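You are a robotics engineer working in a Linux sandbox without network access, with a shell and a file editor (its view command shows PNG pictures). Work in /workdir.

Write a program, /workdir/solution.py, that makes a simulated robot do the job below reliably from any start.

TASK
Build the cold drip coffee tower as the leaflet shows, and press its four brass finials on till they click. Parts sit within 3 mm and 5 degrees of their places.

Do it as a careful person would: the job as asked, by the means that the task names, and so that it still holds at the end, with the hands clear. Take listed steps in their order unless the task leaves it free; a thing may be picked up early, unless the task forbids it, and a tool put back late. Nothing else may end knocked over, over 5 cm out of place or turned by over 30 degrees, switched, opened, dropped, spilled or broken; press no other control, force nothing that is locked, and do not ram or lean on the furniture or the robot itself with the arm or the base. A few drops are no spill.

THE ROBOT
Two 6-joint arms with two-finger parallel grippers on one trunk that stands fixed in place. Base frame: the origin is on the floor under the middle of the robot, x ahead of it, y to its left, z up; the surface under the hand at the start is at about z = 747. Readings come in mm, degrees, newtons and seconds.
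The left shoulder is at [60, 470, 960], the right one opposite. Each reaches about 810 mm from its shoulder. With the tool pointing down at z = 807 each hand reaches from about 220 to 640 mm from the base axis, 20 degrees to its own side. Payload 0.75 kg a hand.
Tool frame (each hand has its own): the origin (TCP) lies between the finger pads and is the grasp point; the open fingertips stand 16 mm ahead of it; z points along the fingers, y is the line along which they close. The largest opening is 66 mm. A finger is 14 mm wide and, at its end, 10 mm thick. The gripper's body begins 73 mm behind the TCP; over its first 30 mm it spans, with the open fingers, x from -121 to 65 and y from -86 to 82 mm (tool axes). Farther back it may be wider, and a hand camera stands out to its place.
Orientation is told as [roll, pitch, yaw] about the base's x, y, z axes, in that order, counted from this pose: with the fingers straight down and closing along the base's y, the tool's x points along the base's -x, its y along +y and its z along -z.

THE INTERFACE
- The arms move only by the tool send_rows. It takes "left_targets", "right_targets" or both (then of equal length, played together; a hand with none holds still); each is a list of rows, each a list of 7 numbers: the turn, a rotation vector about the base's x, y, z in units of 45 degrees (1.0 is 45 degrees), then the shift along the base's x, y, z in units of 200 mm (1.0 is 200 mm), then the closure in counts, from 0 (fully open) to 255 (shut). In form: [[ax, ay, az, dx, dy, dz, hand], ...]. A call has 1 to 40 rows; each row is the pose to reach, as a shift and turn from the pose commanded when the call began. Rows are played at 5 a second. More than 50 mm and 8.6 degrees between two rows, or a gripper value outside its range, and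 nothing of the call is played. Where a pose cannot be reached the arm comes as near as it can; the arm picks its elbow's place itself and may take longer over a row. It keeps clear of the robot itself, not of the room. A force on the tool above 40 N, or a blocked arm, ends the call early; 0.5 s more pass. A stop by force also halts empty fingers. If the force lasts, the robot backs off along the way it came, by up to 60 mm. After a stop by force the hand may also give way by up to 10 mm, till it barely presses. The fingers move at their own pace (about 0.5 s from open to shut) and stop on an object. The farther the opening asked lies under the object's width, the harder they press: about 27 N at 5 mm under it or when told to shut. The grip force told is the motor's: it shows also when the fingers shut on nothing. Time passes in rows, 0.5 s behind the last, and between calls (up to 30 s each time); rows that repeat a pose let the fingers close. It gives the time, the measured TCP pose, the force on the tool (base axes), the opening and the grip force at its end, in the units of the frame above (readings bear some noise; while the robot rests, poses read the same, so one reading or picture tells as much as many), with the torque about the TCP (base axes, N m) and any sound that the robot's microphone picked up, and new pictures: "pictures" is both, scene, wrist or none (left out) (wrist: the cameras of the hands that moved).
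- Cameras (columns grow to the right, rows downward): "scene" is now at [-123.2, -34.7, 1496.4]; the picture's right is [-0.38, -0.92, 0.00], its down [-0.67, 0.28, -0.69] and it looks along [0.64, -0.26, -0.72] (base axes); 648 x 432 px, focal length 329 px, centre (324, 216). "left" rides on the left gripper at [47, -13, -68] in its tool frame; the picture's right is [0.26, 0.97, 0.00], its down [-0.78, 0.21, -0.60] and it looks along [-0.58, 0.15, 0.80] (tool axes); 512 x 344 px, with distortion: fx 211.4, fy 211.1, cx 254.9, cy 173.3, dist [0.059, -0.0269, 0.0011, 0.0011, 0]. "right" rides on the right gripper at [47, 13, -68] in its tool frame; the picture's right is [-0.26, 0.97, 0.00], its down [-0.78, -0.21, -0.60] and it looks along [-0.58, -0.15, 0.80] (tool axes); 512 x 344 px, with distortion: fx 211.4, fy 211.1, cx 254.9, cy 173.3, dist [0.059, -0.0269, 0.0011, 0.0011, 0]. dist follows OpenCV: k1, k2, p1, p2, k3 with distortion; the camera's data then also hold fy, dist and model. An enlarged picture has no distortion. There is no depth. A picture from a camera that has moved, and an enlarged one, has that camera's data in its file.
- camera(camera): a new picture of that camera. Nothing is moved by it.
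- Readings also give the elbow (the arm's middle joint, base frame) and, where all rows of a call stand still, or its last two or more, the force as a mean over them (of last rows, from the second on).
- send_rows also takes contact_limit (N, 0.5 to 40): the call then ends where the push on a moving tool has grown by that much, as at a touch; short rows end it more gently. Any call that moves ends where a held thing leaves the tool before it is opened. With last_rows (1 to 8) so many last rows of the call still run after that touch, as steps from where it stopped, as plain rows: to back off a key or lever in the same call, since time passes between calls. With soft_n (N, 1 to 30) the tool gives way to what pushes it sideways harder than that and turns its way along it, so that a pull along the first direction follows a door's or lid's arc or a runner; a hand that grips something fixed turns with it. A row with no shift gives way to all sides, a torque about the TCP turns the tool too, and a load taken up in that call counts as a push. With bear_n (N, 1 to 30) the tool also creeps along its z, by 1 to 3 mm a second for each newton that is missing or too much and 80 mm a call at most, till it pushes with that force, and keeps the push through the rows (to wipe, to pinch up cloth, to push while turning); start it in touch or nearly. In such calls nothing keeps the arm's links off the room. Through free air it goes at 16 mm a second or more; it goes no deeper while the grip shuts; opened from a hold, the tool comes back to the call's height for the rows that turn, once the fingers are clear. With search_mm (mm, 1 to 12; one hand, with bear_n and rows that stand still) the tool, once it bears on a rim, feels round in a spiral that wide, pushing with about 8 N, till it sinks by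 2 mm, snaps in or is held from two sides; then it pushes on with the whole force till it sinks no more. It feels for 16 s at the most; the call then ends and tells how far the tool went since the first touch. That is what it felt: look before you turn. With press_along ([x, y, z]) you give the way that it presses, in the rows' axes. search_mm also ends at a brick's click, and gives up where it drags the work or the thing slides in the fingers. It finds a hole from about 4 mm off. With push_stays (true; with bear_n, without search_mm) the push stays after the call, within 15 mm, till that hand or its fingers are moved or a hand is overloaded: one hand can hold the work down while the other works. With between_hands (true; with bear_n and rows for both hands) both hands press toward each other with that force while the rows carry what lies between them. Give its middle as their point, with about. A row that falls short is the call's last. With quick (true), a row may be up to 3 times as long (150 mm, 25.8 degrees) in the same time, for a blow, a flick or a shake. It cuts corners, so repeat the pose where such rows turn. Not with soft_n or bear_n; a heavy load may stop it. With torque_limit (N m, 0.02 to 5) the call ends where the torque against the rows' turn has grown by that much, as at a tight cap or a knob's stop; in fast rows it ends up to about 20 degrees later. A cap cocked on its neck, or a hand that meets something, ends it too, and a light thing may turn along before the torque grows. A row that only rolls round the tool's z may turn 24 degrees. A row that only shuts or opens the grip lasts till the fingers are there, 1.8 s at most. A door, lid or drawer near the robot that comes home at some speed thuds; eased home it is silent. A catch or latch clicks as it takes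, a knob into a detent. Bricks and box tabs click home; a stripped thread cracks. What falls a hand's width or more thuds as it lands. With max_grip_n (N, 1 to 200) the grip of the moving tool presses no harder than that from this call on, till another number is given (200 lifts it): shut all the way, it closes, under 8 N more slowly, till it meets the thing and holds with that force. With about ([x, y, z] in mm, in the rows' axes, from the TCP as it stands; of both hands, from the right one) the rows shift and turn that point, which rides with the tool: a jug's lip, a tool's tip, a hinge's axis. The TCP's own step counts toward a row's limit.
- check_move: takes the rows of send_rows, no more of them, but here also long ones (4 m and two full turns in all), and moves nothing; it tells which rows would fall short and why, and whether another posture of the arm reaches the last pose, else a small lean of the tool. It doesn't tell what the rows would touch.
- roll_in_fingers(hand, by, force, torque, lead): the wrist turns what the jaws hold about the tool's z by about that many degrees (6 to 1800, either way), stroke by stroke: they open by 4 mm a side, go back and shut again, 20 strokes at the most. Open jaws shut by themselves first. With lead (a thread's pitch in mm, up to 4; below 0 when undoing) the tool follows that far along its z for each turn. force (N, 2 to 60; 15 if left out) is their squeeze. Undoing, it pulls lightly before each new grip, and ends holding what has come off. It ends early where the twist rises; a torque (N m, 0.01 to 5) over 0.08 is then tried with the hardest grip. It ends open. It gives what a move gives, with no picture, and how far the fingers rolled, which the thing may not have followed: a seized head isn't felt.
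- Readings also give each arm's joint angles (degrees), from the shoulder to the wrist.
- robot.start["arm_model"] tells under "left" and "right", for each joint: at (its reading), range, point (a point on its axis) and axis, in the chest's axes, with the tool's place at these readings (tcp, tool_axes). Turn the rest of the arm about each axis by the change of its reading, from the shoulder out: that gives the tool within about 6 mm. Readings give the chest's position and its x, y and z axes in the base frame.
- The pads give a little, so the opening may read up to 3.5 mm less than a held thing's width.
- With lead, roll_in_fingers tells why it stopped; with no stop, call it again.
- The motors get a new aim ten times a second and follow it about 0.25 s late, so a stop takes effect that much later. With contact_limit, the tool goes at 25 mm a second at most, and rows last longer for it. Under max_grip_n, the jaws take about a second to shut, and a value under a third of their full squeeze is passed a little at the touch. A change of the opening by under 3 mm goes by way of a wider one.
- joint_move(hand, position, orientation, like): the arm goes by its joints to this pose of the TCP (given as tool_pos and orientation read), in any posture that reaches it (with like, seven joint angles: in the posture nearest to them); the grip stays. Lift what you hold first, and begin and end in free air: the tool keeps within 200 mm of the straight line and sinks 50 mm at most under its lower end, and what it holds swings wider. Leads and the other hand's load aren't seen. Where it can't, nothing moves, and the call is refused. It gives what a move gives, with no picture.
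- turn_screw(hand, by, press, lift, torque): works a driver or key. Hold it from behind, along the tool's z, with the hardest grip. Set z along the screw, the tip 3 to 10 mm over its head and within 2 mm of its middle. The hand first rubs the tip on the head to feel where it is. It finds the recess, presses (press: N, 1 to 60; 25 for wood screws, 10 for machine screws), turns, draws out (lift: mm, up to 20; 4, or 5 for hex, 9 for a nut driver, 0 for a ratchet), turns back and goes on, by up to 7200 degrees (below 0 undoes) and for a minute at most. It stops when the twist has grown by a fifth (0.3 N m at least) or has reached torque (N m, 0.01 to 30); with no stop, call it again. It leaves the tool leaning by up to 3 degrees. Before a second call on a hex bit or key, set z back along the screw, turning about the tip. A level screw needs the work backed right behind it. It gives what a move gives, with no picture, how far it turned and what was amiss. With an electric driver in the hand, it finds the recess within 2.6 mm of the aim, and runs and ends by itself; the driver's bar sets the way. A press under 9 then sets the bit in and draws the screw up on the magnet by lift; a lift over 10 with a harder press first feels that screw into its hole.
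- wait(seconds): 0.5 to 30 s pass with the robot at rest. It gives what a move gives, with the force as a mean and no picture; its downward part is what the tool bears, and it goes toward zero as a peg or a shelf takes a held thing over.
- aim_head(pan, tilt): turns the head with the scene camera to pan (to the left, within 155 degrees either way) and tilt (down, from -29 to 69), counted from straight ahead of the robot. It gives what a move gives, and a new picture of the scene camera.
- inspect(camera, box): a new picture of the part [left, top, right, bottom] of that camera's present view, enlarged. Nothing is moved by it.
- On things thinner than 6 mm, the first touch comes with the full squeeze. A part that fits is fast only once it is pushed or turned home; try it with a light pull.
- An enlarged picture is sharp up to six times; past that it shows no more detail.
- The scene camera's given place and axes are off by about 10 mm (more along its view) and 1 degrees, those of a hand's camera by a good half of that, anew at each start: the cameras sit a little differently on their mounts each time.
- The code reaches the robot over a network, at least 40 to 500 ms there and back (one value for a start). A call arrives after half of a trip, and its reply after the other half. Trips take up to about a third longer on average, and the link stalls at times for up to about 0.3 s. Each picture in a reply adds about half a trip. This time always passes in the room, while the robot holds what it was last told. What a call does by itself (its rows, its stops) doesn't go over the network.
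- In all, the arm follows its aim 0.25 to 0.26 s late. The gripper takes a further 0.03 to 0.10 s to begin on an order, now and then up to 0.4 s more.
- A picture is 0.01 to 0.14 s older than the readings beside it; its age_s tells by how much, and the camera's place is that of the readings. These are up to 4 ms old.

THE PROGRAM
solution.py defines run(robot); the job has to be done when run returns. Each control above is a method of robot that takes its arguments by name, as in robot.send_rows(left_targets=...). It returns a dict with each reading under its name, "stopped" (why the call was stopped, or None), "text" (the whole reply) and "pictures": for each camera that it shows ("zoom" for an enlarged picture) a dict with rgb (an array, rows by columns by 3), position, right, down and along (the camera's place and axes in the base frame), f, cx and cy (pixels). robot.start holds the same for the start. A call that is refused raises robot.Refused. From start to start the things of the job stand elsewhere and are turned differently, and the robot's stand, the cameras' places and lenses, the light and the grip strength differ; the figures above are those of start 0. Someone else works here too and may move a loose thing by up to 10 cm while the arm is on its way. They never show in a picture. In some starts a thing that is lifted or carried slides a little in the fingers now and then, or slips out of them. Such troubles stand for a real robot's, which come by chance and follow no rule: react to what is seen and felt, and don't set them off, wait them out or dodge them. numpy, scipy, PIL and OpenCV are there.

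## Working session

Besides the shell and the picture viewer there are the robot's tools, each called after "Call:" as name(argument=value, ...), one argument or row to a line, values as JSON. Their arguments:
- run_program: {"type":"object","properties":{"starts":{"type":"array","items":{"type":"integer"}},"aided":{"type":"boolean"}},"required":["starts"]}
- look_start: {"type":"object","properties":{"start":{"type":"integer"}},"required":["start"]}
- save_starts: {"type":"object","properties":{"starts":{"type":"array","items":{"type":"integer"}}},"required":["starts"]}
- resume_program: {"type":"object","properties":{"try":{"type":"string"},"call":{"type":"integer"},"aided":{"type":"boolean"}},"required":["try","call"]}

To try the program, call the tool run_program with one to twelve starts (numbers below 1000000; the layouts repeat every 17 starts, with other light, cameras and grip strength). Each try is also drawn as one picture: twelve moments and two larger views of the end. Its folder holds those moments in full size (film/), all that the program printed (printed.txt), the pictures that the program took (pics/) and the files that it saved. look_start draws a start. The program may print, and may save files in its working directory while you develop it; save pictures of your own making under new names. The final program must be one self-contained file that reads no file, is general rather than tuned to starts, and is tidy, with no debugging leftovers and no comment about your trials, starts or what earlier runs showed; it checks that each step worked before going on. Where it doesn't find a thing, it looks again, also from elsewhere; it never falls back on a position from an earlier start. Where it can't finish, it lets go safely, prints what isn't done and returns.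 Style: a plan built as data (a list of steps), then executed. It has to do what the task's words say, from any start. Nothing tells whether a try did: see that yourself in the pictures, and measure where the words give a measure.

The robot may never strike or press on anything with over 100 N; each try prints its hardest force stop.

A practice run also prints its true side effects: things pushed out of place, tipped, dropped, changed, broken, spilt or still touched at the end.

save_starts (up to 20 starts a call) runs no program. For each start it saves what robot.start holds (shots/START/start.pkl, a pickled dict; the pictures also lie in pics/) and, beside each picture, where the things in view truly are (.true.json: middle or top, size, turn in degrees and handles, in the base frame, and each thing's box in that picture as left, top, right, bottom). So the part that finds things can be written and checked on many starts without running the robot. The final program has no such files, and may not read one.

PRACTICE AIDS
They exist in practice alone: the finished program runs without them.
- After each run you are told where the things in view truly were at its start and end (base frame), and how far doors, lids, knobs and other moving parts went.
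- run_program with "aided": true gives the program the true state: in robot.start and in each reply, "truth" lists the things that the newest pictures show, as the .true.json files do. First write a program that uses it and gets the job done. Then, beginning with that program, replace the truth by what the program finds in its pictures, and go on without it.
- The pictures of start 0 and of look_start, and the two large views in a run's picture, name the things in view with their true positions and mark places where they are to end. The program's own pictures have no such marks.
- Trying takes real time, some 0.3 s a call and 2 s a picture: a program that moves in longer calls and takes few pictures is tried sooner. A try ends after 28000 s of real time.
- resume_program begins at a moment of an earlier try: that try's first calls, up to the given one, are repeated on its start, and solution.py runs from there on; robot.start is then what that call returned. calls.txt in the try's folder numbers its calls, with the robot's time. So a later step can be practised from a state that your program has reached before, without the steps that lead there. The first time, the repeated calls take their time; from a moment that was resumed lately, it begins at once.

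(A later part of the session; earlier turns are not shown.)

```bash
cd /workdir; cat src/60_world.py src/65_survey.py src/70_planner.py
```

```text
# ---------------------------------------------------------------- the robot in its room

HEAD_SPREAD = [10, 10, 15, 1.2, 1.2, 1.2]
MOUNT_SPREAD = [1, 1, 1, 0.5, 0.5, 0.5]
ON_TABLE = [25, 25, 0.3, 0.1, 0.1, 5]
IN_GROUP = [1.0, 1.0, 0.2, 0.4, 0.4, 1.5]
SEEN, GLIMPSED = 0.3, 0.21
FOREARM_SHAPE = [Turned("black", (0, -15), (30, -15), (30, FOREARM + 30), (0, FOREARM + 30))]
DECK = [block("black", (-200, 196), (-630, 630), (700, 840), plain=True),
        *[Turned("black", (0, 840), (120, 840), (120, 925), (0, 925), at=at[:2]) for at in SHOULDERS.values()]]


def middle(thing):
    corners = np.vstack([solid.corners for solid in thing.solids])
    return carry(thing.pose(), (corners.min(0) + corners.max(0)) / 2)


def top_of(thing):
    return corners_of([Placed(thing.solids, thing.pose())])[:, 2].max()


class World:
    """The hands, the cameras and the things on the table, as far as they are known."""

    def __init__(self, robot):
        self.robot, self.belief = robot, Belief()
        self.hands = {name: Hand(name, self) for name in HANDS}
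        self.lenses = {name: View(name, picture) for name, picture in robot.start["pictures"].items()}
        self.cameras = {name: Body(self.belief, inverse(hand.pose()) @ self.lenses[name].given, MOUNT_SPREAD, hand)
                        for name, hand in self.hands.items()}
        self.cameras["scene"] = Body(self.belief, self.lenses["scene"].given, HEAD_SPREAD)
        self.things, self.missing, self.failures, self.built, self.latched = [], [], [], {}, False

    def call(self, control, **arguments):
        try:
            reply = getattr(self.robot, control)(**arguments)
        except self.robot.Refused as refusal:
            raise Setback(f"{control} was refused: {refusal}") from None
        if "left_tool_pos" in reply:
            for hand in self.hands.values():
                hand.read(reply)
        for sound in re.findall("click|snap|pop", reply["text"].partition("heard:")[2]):
            self.latched = sound != "pop"
        return reply

    def all_of(self, kind):
        return [thing for thing in self.things if thing.kind == kind]

    def uses(self, thing):
        """Whether a thing is in the tower."""
        return any(thing in parts for parts in self.built.values())

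    def other(self, hand):
        return self.hands["left" if hand.name == "right" else "right"]

    def bodies(self):
        return [*self.things, *self.hands.values()]

    def scene(self, without=()):
        """All bodies but some, followed by the forearms and the deck that the arms stand on."""
        placed = [Placed(body.solids, body.pose()) for body in self.bodies() if body not in without]
        for hand in self.hands.values():
            if hand not in without:
                elbow, _, wrist = linkage(hand.name, hand.joints)[1][2:5]
                along = unit(elbow - wrist)
                across = unit(np.cross(Z, along))
                axes = np.transpose([across, np.cross(along, across), along])
                placed.append(Placed(FOREARM_SHAPE, pose(wrist, axes)))
        return placed + [Placed(DECK, pose())]

    def aim_head(self, pan, tilt):
        picture = self.call("aim_head", pan=pan, tilt=tilt)["pictures"]["scene"]
        self.lenses["scene"] = View("scene", picture)
        self.cameras["scene"].local = self.lenses["scene"].given
        return picture

    def picture(self, camera, point=None, radius=0):
        """A new view; enlarged round a point, if one is given. None if that point is out of sight."""
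        if point is None:
            return View(camera, self.call("camera", camera=camera)["pictures"][camera])
        lens, frame = self.lenses[camera], self.cameras[camera].pose()
        centre, depth = lens.project(frame, point), carry(inverse(frame), point)[2]
        if depth < 20 or not lens.shows(centre):
            return None
        half = np.clip(radius * lens.focal[1] / depth / lens.size[1], 1 / 12, 0.49) * lens.size
        centre = np.clip(centre, half, lens.size - half)
        box = np.round(np.r_[centre - half, centre + half]).astype(int).tolist()
        return View(camera, self.call("inspect", camera=camera, box=box)["pictures"]["zoom"])

    def sight(self, view, without=()):
        """A new view, with where it is taken from and all that is known to be around."""
        return Sight(view, self.cameras[view.camera].pose(), self.scene(without))

    def fit(self, view, body, needed=SEEN, rough=True):
        """Gives the quality with which a view shows a body, or None if it is hidden; learns from a good match."""
        camera = self.cameras[view.camera]
        frame = camera.pose()
        centres = carry(body.pose(), [solid.corners.mean(0) for solid in body.solids])
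        if not view.shows(view.project(frame, centres), -0.4 * view.size[0]).any():
            return None
        slopes = self.belief.slopes(body, camera)
        blur = np.hypot(0.1, 0.15 * length(body.pose()[:3, 3] - frame[:3, 3]) / view.focal[0])
        spread = slopes @ self.belief.covariance @ slopes.T + np.diag(np.square([blur] * 3 + [0.1] * 3))
        result = match(self.sight(view), self.bodies().index(body), spread, rough)
        if result is None:
            return None
        if result[0] > needed:
            self.belief.learn(slopes, spread, *result[1:])
        return result[0]

    def look(self, camera, bodies, needed=SEEN):
        """Takes a picture and fits some bodies to it, in their order. Gives the quality of each that is in sight."""
        view = self.picture(camera)
        qualities = {body: self.fit(view, body, needed) for body in bodies}
        return {body: quality for body, quality in qualities.items() if quality is not None}

    def near(self, point, radius):
        """The things round a point, the most telling ones first."""
        things = [thing for thing in self.things if thing.kind not in ("leaflet", "rails") and thing not in self.missing
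                  and length(middle(thing)[:2] - point[:2]) < radius]
        return sorted(things, key=lambda thing: -length(thing.solids[0].corners[:, :2]).max())

    def calibrate(self, hand):
        """Finds where a hand's camera sits, from its view of the fingers at several openings."""
        camera, shots = self.cameras[hand.name], []
        for opening in (8, 34, FULL_OPENING):
            hand.open_to(opening)
            shots.append((self.picture(hand.name), hand.opening))
        camera.put(hand.pose() @ find_mount(shots, camera.local), MOUNT_SPREAD, hand)
        for view, hand.opening in shots:
            self.fit(view, hand, rough=False)



# ---------------------------------------------------------------- the survey of the table

WORKPLACE = (230, 800, -660, 600)
HEAD_AIMS = [(-6, 49), (15, 50), (-25, 50), (-6, 42)]
SQUARE, CROSSWISE, ANY_WAY, ROUND = range(0, 90, 10), range(-139, -40, 7), range(0, 360, 12), [0]

# What to look for: kind, number, the yaws that it may have, and where it may be.
BOARDS = [
    ("base", 1, SQUARE, WORKPLACE),
    ("stand", 1, CROSSWISE, WORKPLACE),
    ("rails", 1, CROSSWISE, WORKPLACE),
    ("rack", 1, CROSSWISE, WORKPLACE),
]
KIT = BOARDS + [
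    ("carafe", 1, ROUND, WORKPLACE),
    ("chamber", 1, ROUND, WORKPLACE),
    ("lid", 1, ROUND, WORKPLACE),
    ("filter", 1, ROUND, WORKPLACE),
    ("finial", 4, ROUND, WORKPLACE),
    ("leaflet", 1, range(-120, -59, 5), (580, 820, -150, 450)),
]


def merit_needed(kind):
    """Finials have look-alikes among other brass ware, and the leaflet only matters as an obstacle."""
    return {"finial": 0.62, "leaflet": 0}.get(kind, 0.42)


def around(point, reach):
    """The area of the table round a point."""
    area = np.repeat(point[:2], 2) + reach * np.array([-1, 1, -1, 1])
    return np.clip(area, (220, 260, -800, -760), (780, 820, 760, 800))


def panorama(world, pan, tilt):
    """A sharp view of the table from the head, put together from four enlargements."""
    overview = world.aim_head(pan, tilt)
    step, (x, y) = round(overview["f"] * 0.24), world.lenses["scene"].size // 2
    boxes = [[int(x + 3 * step * (i - 1)), int(y + 2 * step * (j - 1)), int(x + 3 * step * i), int(y + 2 * step * j)]
             for j in (0, 1) for i in (0, 1)]
    tiles = [world.call("inspect", camera="scene", box=box)["pictures"]["zoom"] for box in boxes]
    return View("scene", stitched(overview, tiles, boxes))


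def enter(world, view, kind, place):
    """Adds a thing that was found, with those laid out on it, and fits them to the view."""
    things = [Thing(world.belief, kind, place, ON_TABLE)]
    things += [Thing(world.belief, name, pose(at), IN_GROUP, things[0]) for name, at in LAID_OUT.get(kind, [])]
    world.things += things
    for thing in things[1:] + things[:1]:
        if thing.kind not in ("leaflet", "rails"):
            world.fit(view, thing, rough=False)


def lacking(world, kit=KIT):
    return [entry for entry in kit if len(world.all_of(entry[0])) < entry[1]]


def take_stock(world, view, area=None):
    """Enters what a view shows of the things that were not found yet."""
    for kind, count, yaws, usual_area in lacking(world):
        group = [Placed(SHAPES[name], pose(at)) for name, at in [(kind, (0, 0, 0))] + LAID_OUT.get(kind, [])]
        for merit, place, _ in search(world.sight(view), group, usual_area if area is None else area, yaws,
                                      count=8 + 3 * count):
            known = [length((thing.pose() - place)[:3, 3]) for thing in world.all_of(kind)]
            if merit > merit_needed(kind) and len(known) < count and min(known, default=np.inf) > 18:
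                enter(world, view, kind, place)


def survey(world):
    """Finds the kit from the head, which turns further while a board is lacking."""
    for aim in HEAD_AIMS:
        take_stock(world, panorama(world, *aim))
        if not lacking(world, BOARDS):
            break
    if aim != HEAD_AIMS[0]:
        world.aim_head(*HEAD_AIMS[0])


# ---------------------------------------------------------------- choosing grasps and paths

# A way to hold a part: its width there, the height on it that the fingertips reach down to, how far aside from
# its axis, how far ahead of the tool's point the fingers take it, and how little it is liked.
Grip = namedtuple("Grip", "width floor aside ahead cost")
GRIPS = {
    "carafe": [Grip(58, 20, 0, 6, 0), Grip(58, 30, 0, 8, 1), Grip(44, 56, 0, 12, 3)],
    "long pillar": [Grip(17, 68, 0, 6, 0), Grip(17, 81, 0, 8, 0.5), Grip(19, 97, 0, 11, 1.5), Grip(17, 60, 0, 12, 3)],
    "short pillar": [Grip(17, 36, 0, 6, 0), Grip(17, 44, 0, 9, 0.5), Grip(19, 57, 0, 11, 1.5), Grip(17, 36, 0, 12, 3)],
    "plate": [Grip(42, floor, side, 7, cost) for side in (-42, 42) for floor, cost in ((-3, 0), (2, 2))],
    "chamber": [Grip(44, 60, 0, 9, 0), Grip(56, 46, 0, 11, 1.5), Grip(44, 33, 0, 9, 1)],
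    "filter": [Grip(12.6, 39.5, 0, 12, 0)],
    "finial": [Grip(17.4, 3, 0, 11, 0), Grip(17.4, 5, 0, 13, 3)],
    "jar": [Grip(58, 68, 0, 6, 0), Grip(58, 77, 0, 8, 0.5)],
    "lid": [Grip(22, 15.5, 0, 11, 0)],
    "needle": [Grip(17, 93, 0, 9, 0), Grip(17, 95, 0, 12, 3)],
}
# For a part that stands, lies or is upside down: the tool's tilts from its axis, the rolls, and the handiest tilt.
APPROACHES = [
    ([0, 10, 20, 28, 35, 41, 46, 50, 54, 58, 62, 67, 73, 79], [0], 20),
    ([8, 15, 22, 30, 38, 46, 54, 62, 70, 79, 90, 101, 112, 122, 132, 142], [0, 180], 65),
    ([112, 118, 124, 130, 137, 145, 152], [0, 180], 130),
]
SPINS = [pose(turn=spin * Z) for spin in range(0, 360, 10)]
Stance = namedtuple("Stance", "cost frame joints jaw", defaults=[None] * 3)
Move = namedtuple("Move", "cost hand part grip tilt grasp jaw seat", defaults=[None] * 7)


def skin(solids, step):
    """Points spread over some solids."""
    points = []
    for solid in solids:
        if isinstance(solid, Turned):
            points += [edge for edge, _ in solid.edges(1e3 * X, step)]
        else:
            pairs = itertools.combinations(solid.corners, 2)
            points += [np.linspace(start, end, int(length(end - start) / step) + 2) for start, end in pairs]
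    points = np.vstack(points)
    return points[np.unique(np.round(points / step * 1.5), axis=0, return_index=True)[1]]


@functools.lru_cache(maxsize=None)
def gripper_skin(hand, opening):
    """Points on a gripper, and the room that each of them needs."""
    pads = grid((-7, 2, 10), (0, 10), (0, 8, 16)) + Y * opening / 2
    points = np.vstack([pads, pads * (1, -1, 1), skin(fingers(opening), 8), skin(housing(hand), 18)])
    return points, np.interp(points[:, 2], (-200, -66, -45, 0), (15, 4, 3, 0.7))


def room(points, scene, floor=TABLE):
    """How far each point is from the table and from all that stands in a scene, up to 60 mm."""
    gaps = np.minimum(points[:, 2] - floor, 60)
    for solids, frame in scene:
        local = carry(inverse(frame), points)
        low, high = local.min(0) - 60, local.max(0) + 60
        for solid in solids:
            least, most = solid.corners.min(0), solid.corners.max(0)
            if (least < high).all() and (most > low).all():
                near = ((local > least - 60) & (local < most + 60)).all(1)
                gaps[near] = np.minimum(gaps[near], solid.distance(local[near]))
    return gaps


def arm_points(hand, joints, points, needs):
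    """Where some points of the tool and the forearm are in a posture, with the room that they need."""
    elbow, _, wrist = linkage(hand.name, joints)[1][2:5]
    return np.vstack([carry(hand.pose(joints=joints), points), np.linspace(elbow, wrist, 8)]), np.r_[needs, [34] * 8]


def upright(frame):
    return frame[2, 2] > 0.9


def grasps(hand, part, failures):
    """The tool's poses in the frame of a part that it holds, each as a move that costs what speaks against it."""
    tilts, rolls, handiest = APPROACHES[round(lean_of(part.pose()) / 90)]
    for grip, tilt, roll in itertools.product(GRIPS[part.kind], tilts, rolls):
        grasp = pose((0, grip.aside, 0), attitude(0, tilt) @ rotation(roll * Z)) @ pose((-PAD_X, 0, -grip.ahead))
        grasp = shifted(grasp, Z * (grip.floor - carry(grasp, fingers(0)[0].corners[:4])[:, 2].min()))
        grudge = sum(2 * np.exp(-abs(tilt - failure.tilt) / 25) for failure in failures
                     if failure.hand is hand and failure.part is part)
        yield Move(grip.cost + ((tilt - handiest) / 35) ** 2 + grudge, hand, part, grip, tilt, grasp)


def strain(hand, joints):
    """How awkward a posture is: stretched out, twisted, or with a straight wrist."""
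    if joints is None or (joints < JOINT_RANGE[:, 0]).any() or (joints > JOINT_RANGE[:, 1]).any():
        return np.inf
    bend, twist, pitch, roll = joints[2] - ELBOW_OFFSET, *np.abs(joints[3:])
    if pitch < 7:
        return np.inf
    return (24 / bend) ** 3 + (twist / 55) ** 4 + (16 / pitch) ** 3 + (roll / 120) ** 2 + np.exp((joints[1] - 67) / 2)


def within_reach(hand, frame, grasp):
    """A quick test that the wrist is near enough to the shoulder; at upright parts the tool never faces backward."""
    tool = frame @ grasp
    wrist = tool[:3, 3] - WRIST_TO_TOOL * tool[:3, 2] - SHOULDERS[hand.name]
    facing = wrist[:2] @ (tool[:2, 2] - tool[:2, 0]) if upright(frame) else -tool[2, 2] - 0.3
    return wrist @ wrist < 612 ** 2 and facing > 0


def stances(hand, kind, frame, grasp, rise):
    """The ways to have the tool at a part and to rise from there, over the part's like-looking turns."""
    found = []
    for spin in SPINS[::9 if kind == "plate" else 1]:
        spun = frame @ spin
        if not within_reach(hand, spun, grasp):
            continue
        joints = hand.joints_at(spun @ grasp)
        if strain(hand, joints) < np.inf:
            raised = hand.joints_at(shifted(spun @ grasp, rise * Z))
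            if strain(hand, raised) < np.inf and raised[4] * joints[4] > 0:
                found.append(Stance((strain(hand, joints) + strain(hand, raised)) / 2, spun, joints))
    return sorted(found, key=lambda stance: stance.cost)


def roomiest(hand, options, grip, scene, bound=np.inf):
    """The best of some stances, with the opening for it, counting how near the gripper comes to anything."""
    best = Stance(bound)
    for stance in options:
        for gap, dislike in ((16, 0), (7, 1.5), (4, 3)):
            if stance.cost + dislike >= best.cost:
                break
            jaw = min(grip.width + gap, FULL_OPENING)
            points, needs = gripper_skin(hand.name, jaw)
            places, needed = arm_points(hand, stance.joints, points, needs)
            spare, depths = room(places, scene) - needed, np.r_[points[:, 2], [-np.inf] * 8]
            if spare[depths < -72].min() < 0:
                break
            crowding = 2 * np.exp(-spare[depths > -20].min() / 2) + 6 * np.exp(-spare[depths <= -20].min() / 6)
            if spare.min() > 0 and stance.cost + dislike + crowding < best.cost:
                best = stance._replace(cost=stance.cost + dislike + crowding, jaw=jaw)
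    return best


def plan_move(world, parts, seats, absent=()):
    """The best hand, part and grasp for taking one of some parts to the seat that is farthest for that hand."""
    options, kind, absent = [], parts[0].kind, [*world.hands.values(), *absent]
    for hand in world.hands.values():
        seat = max(seats, key=lambda seat: length(seat.pose()[:3, 3] - SHOULDERS[hand.name]))
        release = shifted(seat.pose(), seat.fall * Z)
        for move in (move for part in parts for move in grasps(hand, part, world.failures)):
            picks = stances(hand, kind, move.part.pose(), move.grasp, 60)
            puts = picks and stances(hand, kind, release, move.grasp, seat.entry - seat.fall + 20)
            if puts:
                options.append((move._replace(seat=seat), picks, puts))
    best, scene = Move(np.inf), world.scene(absent)
    for move, picks, puts in sorted(options, key=lambda option: option[0].cost + option[1][0].cost + option[2][0].cost):
        pick = roomiest(move.hand, picks, move.grip, scene, best.cost - move.cost - puts[0].cost)
        if pick.frame is not None:
            after = world.scene([*absent, move.part]) + [Placed(move.part.solids, move.seat.pose())]
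            put = roomiest(move.hand, puts, move.grip, after, best.cost - move.cost - pick.cost)
            if put.frame is not None:
                grasp = inverse(move.part.pose()) @ pick.frame @ move.grasp
                best = move._replace(cost=move.cost + pick.cost + put.cost, grasp=grasp, jaw=pick.jaw)
    return best if best.hand else None


def raised_to(hand, joints, level):
    """A posture with the tool lifted to a level, drawn toward the shoulder as far as that needs."""
    tool = hand.pose(joints=joints)
    for back in range(0, 200, 10):
        raised = hand.joints_at(shifted(tool, Z * max(level - tool[2, 3], 0) + inward(hand.name, tool[:3, 3]) * back))
        if raised is not None and raised[2] > JOINT_RANGE[2, 0] + 2 and raised[4] < JOINT_RANGE[4, 1]:
            return raised
    return joints


def route(world, hand, goal):
    """Postures that lead to a goal, only as high as is needed to pass everything with room to spare."""
    points, needs = gripper_skin(hand.name, round(hand.opening))
    if hand.held:
        load = carry(inverse(hand.pose()) @ hand.held.pose(), skin(hand.held.solids, 12))
        points, needs = np.vstack([points, load]), np.r_[needs, np.zeros(len(load))]
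    scene, best = world.scene([hand, hand.held]), (-np.inf, None)
    for level in (0, 880, 930, 980, 1030, 1080, 1140, 1200):
        corners = [hand.joints, raised_to(hand, hand.joints, level), raised_to(hand, goal, level), goal]
        path = [hand.joints]
        for start, end in zip(corners, corners[1:]):
            step = difference(linkage(hand.name, end)[0], linkage(hand.name, start)[0])
            count = max(length(step[:3]) / 30, length(step[3:]) / 7, np.abs(end - start).max() / 8)
            path += list(np.linspace(start, end, int(count + 0.95) + 1)[1:])
        places, needed = zip(*(arm_points(hand, joints, points, needs) for joints in path))
        spare = (room(np.vstack(places), scene).reshape(len(path), -1) - needed)[:, :-8].min(1)
        spare = np.minimum(spare, (np.array(places)[..., 2].min(1) - TABLE - 50) / 2)
        track = np.array(places)[:, 0, :2]
        wanted = np.minimum(*(spare[end] + 0.4 * length(track - track[end]) for end in (0, -1)))
        twisted = max(abs(corner[3]) for corner in corners[1:3]) > JOINT_RANGE[3, 1] + 3
        merit = (spare - np.minimum(wanted, 22)).min() - 4 * twisted
        best = max(best, (merit, path[1:] or [goal]), key=lambda option: option[0])
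        if best[0] > -1.5:
            break
    before = best[1][-2] if len(best[1]) > 1 else hand.joints
    return best[1][:-1] + [before + share * (goal - before) for share in (0.55, 0.85, 1)]


def rise(hand, by, free=True):
    """Takes the tool up, straight if it can."""
    hand.glide(hand.pose(joints=raised_to(hand, hand.joints, hand.pose()[2, 3] + by)), 40, free)


def travel(world, hand, tool):
    """Takes the tool through free air to a pose, gently if it holds something."""
    hand.follow(route(world, hand, hand.reach(tool)), 18 if hand.held else 45)
```

```bash
cd /workdir; cat src/75_looking.py src/77_again.py src/90_plan.py
```

```text
# ---------------------------------------------------------------- looking from the hands

def parking(hand):
    return pose((230, 1.06 * SHOULDERS[hand.name][1], 1030), TOOL_DOWN)


def park(world, hand):
    if length((parking(hand) - hand.pose())[:3, 3]) > 40:
        travel(world, hand, parking(hand))


def watching(world, hand, height):
    """A pose of an idle hand in which its camera has a side view of the tower at a height."""
    tower = world.all_of("base")[0].pose()[:3, 3]
    away = inward(hand.name, tower)
    return pose([*(tower + 300 * away)[:2], max(height + 110, 950)], attitude(bearing(-away), 42))


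def stand_by(world, hand, height, work=None):
    """Has an idle hand watch the tower, or parks it if the other is there or passes there on its way to a pose."""
    def body(of, joints):
        return arm_points(of, joints, *gripper_skin(of.name, FULL_OPENING))

    busy, tool = world.other(hand), watching(world, hand, height)
    postures = [busy.joints]
    if work is not None:
        postures.append(busy.reach(work))
        postures += list(np.linspace(*(raised_to(busy, end, work[2, 3] + 100) for end in postures), 4))
    mine, needs = body(hand, joints_for(hand.name, tool))
    for theirs, their_needs in (body(busy, joints) for joints in postures):
        if (cdist(mine, theirs) - needs[:, None] - their_needs).min() < 45:
            tool = parking(hand)
    if length(tool[:3, 3] - hand.pose()[:3, 3]) > 40:
        hand.follow(route(world, hand, joints_for(hand.name, tool)), 45)
    if hand.closure:
        hand.open_to(FULL_OPENING)


def look_round(world, hand, point, radius=200):
    """A wide look from a hand, which teaches both where its arm is and where the things are."""
    return world.look(hand.name, [hand, *world.near(point, radius)])


def look_closely(world, hand, part, point):
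    """Looks at a part and what is round a point through all cameras; the clearest view of the part counts first."""
    centre = (middle(part) + point) / 2
    radius = 35 + length(corners_of([Placed(part.solids, part.pose())]) - centre).max()
    views = [world.picture(camera, centre, radius) for camera in (world.other(hand).name, "scene")]
    views, qualities = list(filter(None, views + [world.picture(hand.name)])), {}
    for view, thing in itertools.product(views, world.near(point, 130)):
        if thing is not part and (quality := world.fit(view, thing)) is not None:
            qualities[thing] = max(quality, qualities.get(thing, -1))
    merits = {view: world.fit(view, part, np.inf) or 0 for view in views}
    qualities[part] = max(merits.values())
    for view in sorted(views, key=merits.get, reverse=True):
        world.fit(view, part, max(SEEN, qualities[part] / 2))
    return qualities


def learn_arms(world):
    """Looks at the kit from a few postures of each arm, since the joints' readings are off by degrees."""
    base = world.all_of("base")[0]
    for hand in world.hands.values():
        stand_by(world, hand, TABLE)
        world.calibrate(hand)
        world.look(hand.name, [base])
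        for swing, tilt in ((0, 28), (25, 8), (-25, 40)):
            tool = hand.pose()
            heading = bearing(base.pose()[:3, 3] - SHOULDERS[hand.name])
            travel(world, hand, pose(tool[:3, 3], attitude(heading + swing, tilt)))
            look_round(world, hand, base.pose()[:3, 3], 330)
    world.belief.freeze(world.hands["right"].own[[0, 6, 7]])
    return True


def vantage(world, hand, point, swing):
    """A free pose in which a hand's camera looks down at a point: from above, or swung round from a side."""
    outward = rotation(swing * Z) @ -inward(hand.name, point)
    points, scene = gripper_skin(hand.name, FULL_OPENING)[0], world.scene([*world.hands.values(), hand.held])
    for back in range(140 if swing else 40, 300, 40):
        tool = pose([*(point - back * outward)[:2], max(point[2] + 190, 1035)], attitude(bearing(outward), 10))
        if strain(hand, hand.joints_at(tool)) < 2 and room(carry(tool, points), scene).min() > 50:
            return tool
    return None


def views_from_above(world, point, radius, swings=(0,)):
    """Enlarged views round a point from each hand that gets near it, the other being out of the way."""
    hands = sorted(world.hands.values(), key=lambda hand: length(SHOULDERS[hand.name] - point))
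    for swing, hand in itertools.product(swings, hands):
        if (tool := vantage(world, hand, point, swing)) is not None:
            park(world, world.other(hand))
            travel(world, hand, tool)
            look_round(world, hand, point)
            if view := world.picture(hand.name, point, radius):
                yield view


def view_from_head(world, point, radius):
    for hand in world.hands.values():
        park(world, hand)
    return world.picture("scene", point, radius)


def views_behind(world):
    """Views of what tall things hide from the head, each with the area to search in it."""
    for thing in [thing for kind in ("rack", "chamber", "stand", "carafe") for thing in world.all_of(kind)]:
        point = np.r_[middle(thing)[:2] + (60, 0), TABLE]
        for view in views_from_above(world, point, 190):
            yield view, around(point, 190)


def find_hidden(world):
    """Looks from the hands for what the head has not found."""
    for view, area in views_behind(world) if lacking(world) else ():
        take_stock(world, view, area)
        if not lacking(world):
            return


# ---------------------------------------------------------------- finding a thing again

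# How far from upright a part may lean when it has fallen over.
FALLEN = {"carafe": [90, 180], "long pillar": [89.5], "short pillar": [89], "chamber": [78, 90, 180], "filter": [105.5],
          "finial": [90], "jar": [90, 180], "needle": [86.5]}
STANDING, ASKEW = [5, 5, 0.3, 0.1, 0.1, 3], [4, 4, 4, 4, 4, 3]
WORTH_A_LOOK = 0.22


def fallen(thing, lean):
    """The pose in which a thing rests at a lean, with its middle over the origin."""
    points = carry(pose(turn=lean * Y), skin(thing.solids, 3))
    return pose((-(points[:, 0].min() + points[:, 0].max()) / 2, 0, -points[:, 2].min()), lean * Y)


def rests(thing):
    """The poses in which a thing may stand, by itself or on its holder, or lie; each with the yaws that differ."""
    heights = {0} | {at[2] for parts in LAID_OUT.values() for kind, at in parts if kind == thing.kind}
    yaws = ROUND if isinstance(thing.solids[0], Turned) else SQUARE if thing.kind in ("base", "plate") else ANY_WAY
    return ([(pose(height * Z), yaws) for height in heights]
            + [(fallen(thing, lean), ANY_WAY if lean < 180 else ROUND) for lean in FALLEN.get(thing.kind, [])])


def floors(world, area):
    """The table and the high boards within an area, each as its level and its part of that area."""
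    yield TABLE, area
    for thing in world.all_of("stand") + list(filter(world.uses, world.all_of("plate"))):
        centre = np.repeat(middle(thing)[:2], 2)
        overlap = np.clip(area, centre - 85, centre + 85)
        if (overlap[1::2] > overlap[::2]).all():
            yield top_of(thing), overlap


def borne(sight, thing, place):
    """Where a thing that seems to be at a place truly rests, as it may lie on a board; None if it can't be there."""
    points = skin(thing.solids, 8)
    core, round_things = (points + points.mean(0)) / 2, [it for it in sight.scene if isinstance(it.solids[0], Turned)]
    ray = sight.frame[:3, 3] - carry(place, points.mean(0))
    for lift in range(0, 27, 2) if room(carry(place, core), round_things).min() > 0 else ():
        lifted = shifted(place, ray / ray[2] * lift)
        if (gap := room(carry(lifted, points), sight.scene).min()) > -3:
            return lifted if gap < 4 and room(carry(lifted, core), sight.scene).min() > -1 else None
    return None


def grouped(family, rest):
    """A thing in some rest, with all that stands on it."""
    return [Placed(member.solids, rest @ inverse(family[0].pose()) @ member.pose()) for member in family]


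def judge(sight, family, place):
    """How well a picture bears out that a thing is at about a pose."""
    origin = pose(carry(place, corners_of(grouped(family[:1], pose())).mean(0)))
    return polish(sight, grouped(family, inverse(origin) @ place), origin, True)


def guesses(world, sight, family, area):
    """The poses that one picture suggests for a thing: where it was believed or bound to be, and all over an area."""
    thing = family[0]
    hunches = [thing.pose()] + [move.seat.pose() for move in world.failures if move.part is thing]
    finds = [judge(sight, family, place)._replace(pose=place) for place in hunches]
    for (rest, yaws), (level, part_of_area) in itertools.product(rests(thing), floors(world, area)):
        for find in search(sight, grouped(family, rest), part_of_area, yaws, level, 6):
            if find.merit > WORTH_A_LOOK / 2 and (place := borne(sight, thing, find.pose @ rest)) is not None:
                finds.append(find._replace(pose=place))
    return sorted(finds, key=lambda find: -find.merit)


def joint_merit(sights, family, place):
    """How well all pictures that could show a thing at a pose agree on it; it takes two of them."""
    merits = [max(find.merit, 0.01) for find in (judge(sight, family, place) for sight in sights) if find.shown > 0.4]
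    return np.exp(np.log(merits).mean()) if len(merits) > 1 else 0


def pin_down(world, family, point):
    """Looks at a point from three places. If they agree that a thing is there, and on how it rests, that is noted."""
    thing = family[0]
    radius = 45 + length(corners_of(grouped(family, pose()))).max() / 2
    sights = [world.sight(view, family) for view in filter(None, [view_from_head(world, point, radius)])]
    for view in itertools.islice(views_from_above(world, point, radius, (0, 45, -45)), 2):
        sights.append(world.sight(view, family))
    places = [find.pose for sight in sights for find in guesses(world, sight, family, around(point, 30))[:4]]
    merit, place, _ = max((Find(joint_merit(sights, family, place), place) for place in places),
                          key=lambda find: find.merit, default=Find(0, None))
    if merit < merit_needed(thing.kind) - 0.15:
        return False
    if length((place - thing.pose())[:3, 3]) > 10:
        thing.parent = None
        world.failures.clear()
    thing.put(place, STANDING if lean_of(place) + place[2, 3] - TABLE < 1 else ASKEW, thing.parent)
    for sight in (sights[-1], sights[0])[:1 + (sights[0].view.camera == "scene")]:
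        world.fit(sight.view, thing, GLIMPSED)
    return True


def outlooks(world, point):
    """Views from one place after another for something last seen at a point, each with the area to search in it."""
    if view := view_from_head(world, point, 160):
        yield view, around(point, 160)
    for view in views_from_above(world, point, 190):
        yield view, around(point, 190)
    for hand in world.hands.values():
        park(world, hand)
    yield panorama(world, *HEAD_AIMS[0]), around(point, 400)
    yield from views_behind(world)


def find_again(world, thing):
    """Searches for a thing that was moved or has fallen, and for what stands on it."""
    family, tried = [thing] + [other for other in world.things if other.parent is thing], [np.zeros(3)]
    for view, area in outlooks(world, np.r_[middle(thing)[:2], TABLE]):
        for merit, place, _ in guesses(world, world.sight(view, family), family, area)[:3]:
            point = carry(inverse(thing.pose()), middle(thing)) @ place[:3, :3].T + place[:3, 3]
            if merit > WORTH_A_LOOK and length(point - tried).min() > 25:
                if pin_down(world, family, point):
                    return
                tried.append(point)
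    raise Setback(f"the {thing.kind} can't be found")


def find_missing(world):
    while world.missing:
        find_again(world, world.missing[0])
        world.missing.pop(0)


# ---------------------------------------------------------------- the plan

# A step of the leaflet: its part, the earlier step whose parts carry it, the points on each of those where it rests,
# and how far below such a point the part's own foot lies; the rest is as for a seat. A plate lies across all supports.
Step = namedtuple("Step", "name part on points sink entry fall clicks", defaults=[0, False])
PLAN = [
    Step("carafe", "carafe", "base", [(0, 0, BASE_TOP)], sink=0, entry=4),
    Step("long pillars", "long pillar", "base", [(*at, BASE_TOP) for at in PINS], sink=0, entry=15.2),
    Step("lower plate", "plate", "long pillars", [(0, 0, LONG)], sink=0, entry=25.5),
    Step("coffee chamber", "chamber", "lower plate", [(0, 0, PLATE)], sink=44.5, entry=44.5),
    Step("filter", "filter", "coffee chamber", [(0, 0, 21.6)], sink=0, entry=52.4, fall=18),
    Step("short pillars", "short pillar", "long pillars", [(0, 0, LONG + PLATE)], sink=0, entry=15.5),
    Step("upper plate", "plate", "short pillars", [(0, 0, SHORT)], sink=0, entry=18.5),
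    Step("finials", "finial", "short pillars", [(0, 0, SHORT + PLATE)], sink=0, entry=8.5, clicks=True),
    Step("water jar", "jar", "upper plate", [(0, 0, PLATE)], sink=32, entry=32),
    Step("lid", "lid", "water jar", [(0, 0, 92)], sink=7, entry=7),
    Step("needle", "needle", "lid", [(0, 0, 26)], sink=91.4, entry=91.4),
]
SPARE_TRIES, AWKWARD = 9, 10


def seat_across(base, supports, point, step):
    def locate():
        points = np.array([carry(support.pose(), point) for support in supports])
        spokes = (points - points.mean(0)) @ base.pose()[:3, :3] @ (1, 1j, 0)
        yaw = np.angle(-(spokes ** 4).sum(), deg=True) / 4 if len(points) > 1 else 0
        return pose(points.mean(0) - step.sink * Z, base.pose()[:3, :3] @ rotation(yaw * Z))

    return Seat(base, locate, step.entry, step.fall, step.clicks)


def free_seats(world, step):
    supports, done = world.built[step.on], world.built.setdefault(step.name, [])
    groups = [supports] if step.part == "plate" else [[support] for support in supports]
    seats = [seat_across(world.built["base"][0], group, point, step) for group in groups for point in step.points]
    return [seat for seat in seats if all(misplacement(part, seat)[0] > 20 for part in done)]


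def loose_parts(world, step):
    return [part for part in world.all_of(step.part) if not world.uses(part)]


def shut_in(world):
    """Rehearses the plan in thought, and tells which small parts it would find no good grasp for when they are due."""
    trial, blocked = copy.deepcopy(world, {id(world.robot): None}), []
    for step in PLAN if not lacking(world) else ():
        while (parts := loose_parts(trial, step)) and (seats := free_seats(trial, step)):
            part, seat = parts[0], seats[0]
            if step.part in ("chamber", "filter", "finial", "lid"):
                move = plan_move(trial, parts, seats)
                part, seat = (move.part, move.seat) if move else (part, seat)
                if not move or move.cost > AWKWARD:
                    blocked.append(world.things[trial.things.index(part)])
            part.put(seat.pose(), SEATED, seat.carrier)
            trial.built[step.name].append(part)
    return blocked


def bring(world, step):
    """Takes one more part of a step toward its seat. Tells whether that completes the step."""
    parts, seats = loose_parts(world, step), free_seats(world, step)
    if not seats:
        return True
    if not parts:
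        for hand in world.hands.values():
            park(world, hand)
        survey(world)
        find_hidden(world)
        raise Setback(f"a {step.part} had not been found")
    for part, seat in itertools.product(parts, seats):
        if is_home(part, seat) and not seat.clicks:
            part.put(part.pose(), SEATED, seat.carrier)
            world.built[step.name].append(part)
            return False
        if length(part.pose()[:3, 3] - seat.pose()[:3, 3]) < 30:
            parts, seats = [part], [seat]
    moves = (plan_move(world, parts, choice) for choice in [seats] + [[seat] for seat in seats[:-1]])
    move = next(filter(None, moves), None)
    blockers = in_the_way(world, move.part if move else parts[0]) if not move or move.cost > AWKWARD else ()
    if detour := next(filter(None, (plan_aside(world, thing) for thing in blockers)), None):
        transfer(world, detour)
    elif move is None:
        set_aside(world, parts[0], seats[:1])
    elif transfer(world, move):
        world.built[step.name].append(move.part)
    return not free_seats(world, step)


def persist(world, tries, action, *arguments):
    """Repeats an action till it tells that it is done, recovering from setbacks."""
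    upset = False
    for _ in range(tries):
        try:
            if upset:
                recover(world)
            for hand in world.hands.values():
                put_down(world, hand)
            find_missing(world)
            upset = False
            if action(world, *arguments):
                return
        except SETBACKS as setback:
            print(f"Setback: {setback}.")
            upset = True
    raise Setback("there were too many setbacks")


def prepare(world):
    """Gets the arms out of the picture, finds the kit, and moves parts away that the tower would shut in."""
    for hand in world.hands.values():
        rise(hand, 1010 - hand.pose()[2, 3], False)
        hand.jump(joints_for(hand.name, parking(hand)))
    survey(world)
    world.built["base"] = world.all_of("base")
    if not world.built["base"]:
        raise Setback("the tower's base was not found")
    persist(world, 3, learn_arms)
    find_hidden(world)
    for part in shut_in(world):
        with contextlib.suppress(Setback):
            persist(world, 3, set_aside, part)


def run(robot):
    cv2.setNumThreads(1)
    world, to_do = World(robot), list(PLAN)
    try:
        prepare(world)
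        while to_do:
            persist(world, len(free_seats(world, to_do[0])) + SPARE_TRIES, bring, to_do[0])
            to_do.pop(0)
        print("The tower is built.")
    except SETBACKS as setback:
        print(f"Giving up, as {setback}. Not done: {', '.join(step.name for step in to_do)}.")
    for hand in world.hands.values():
        with contextlib.suppress(*SETBACKS):
            put_down(world, hand)
            park(world, hand)
```

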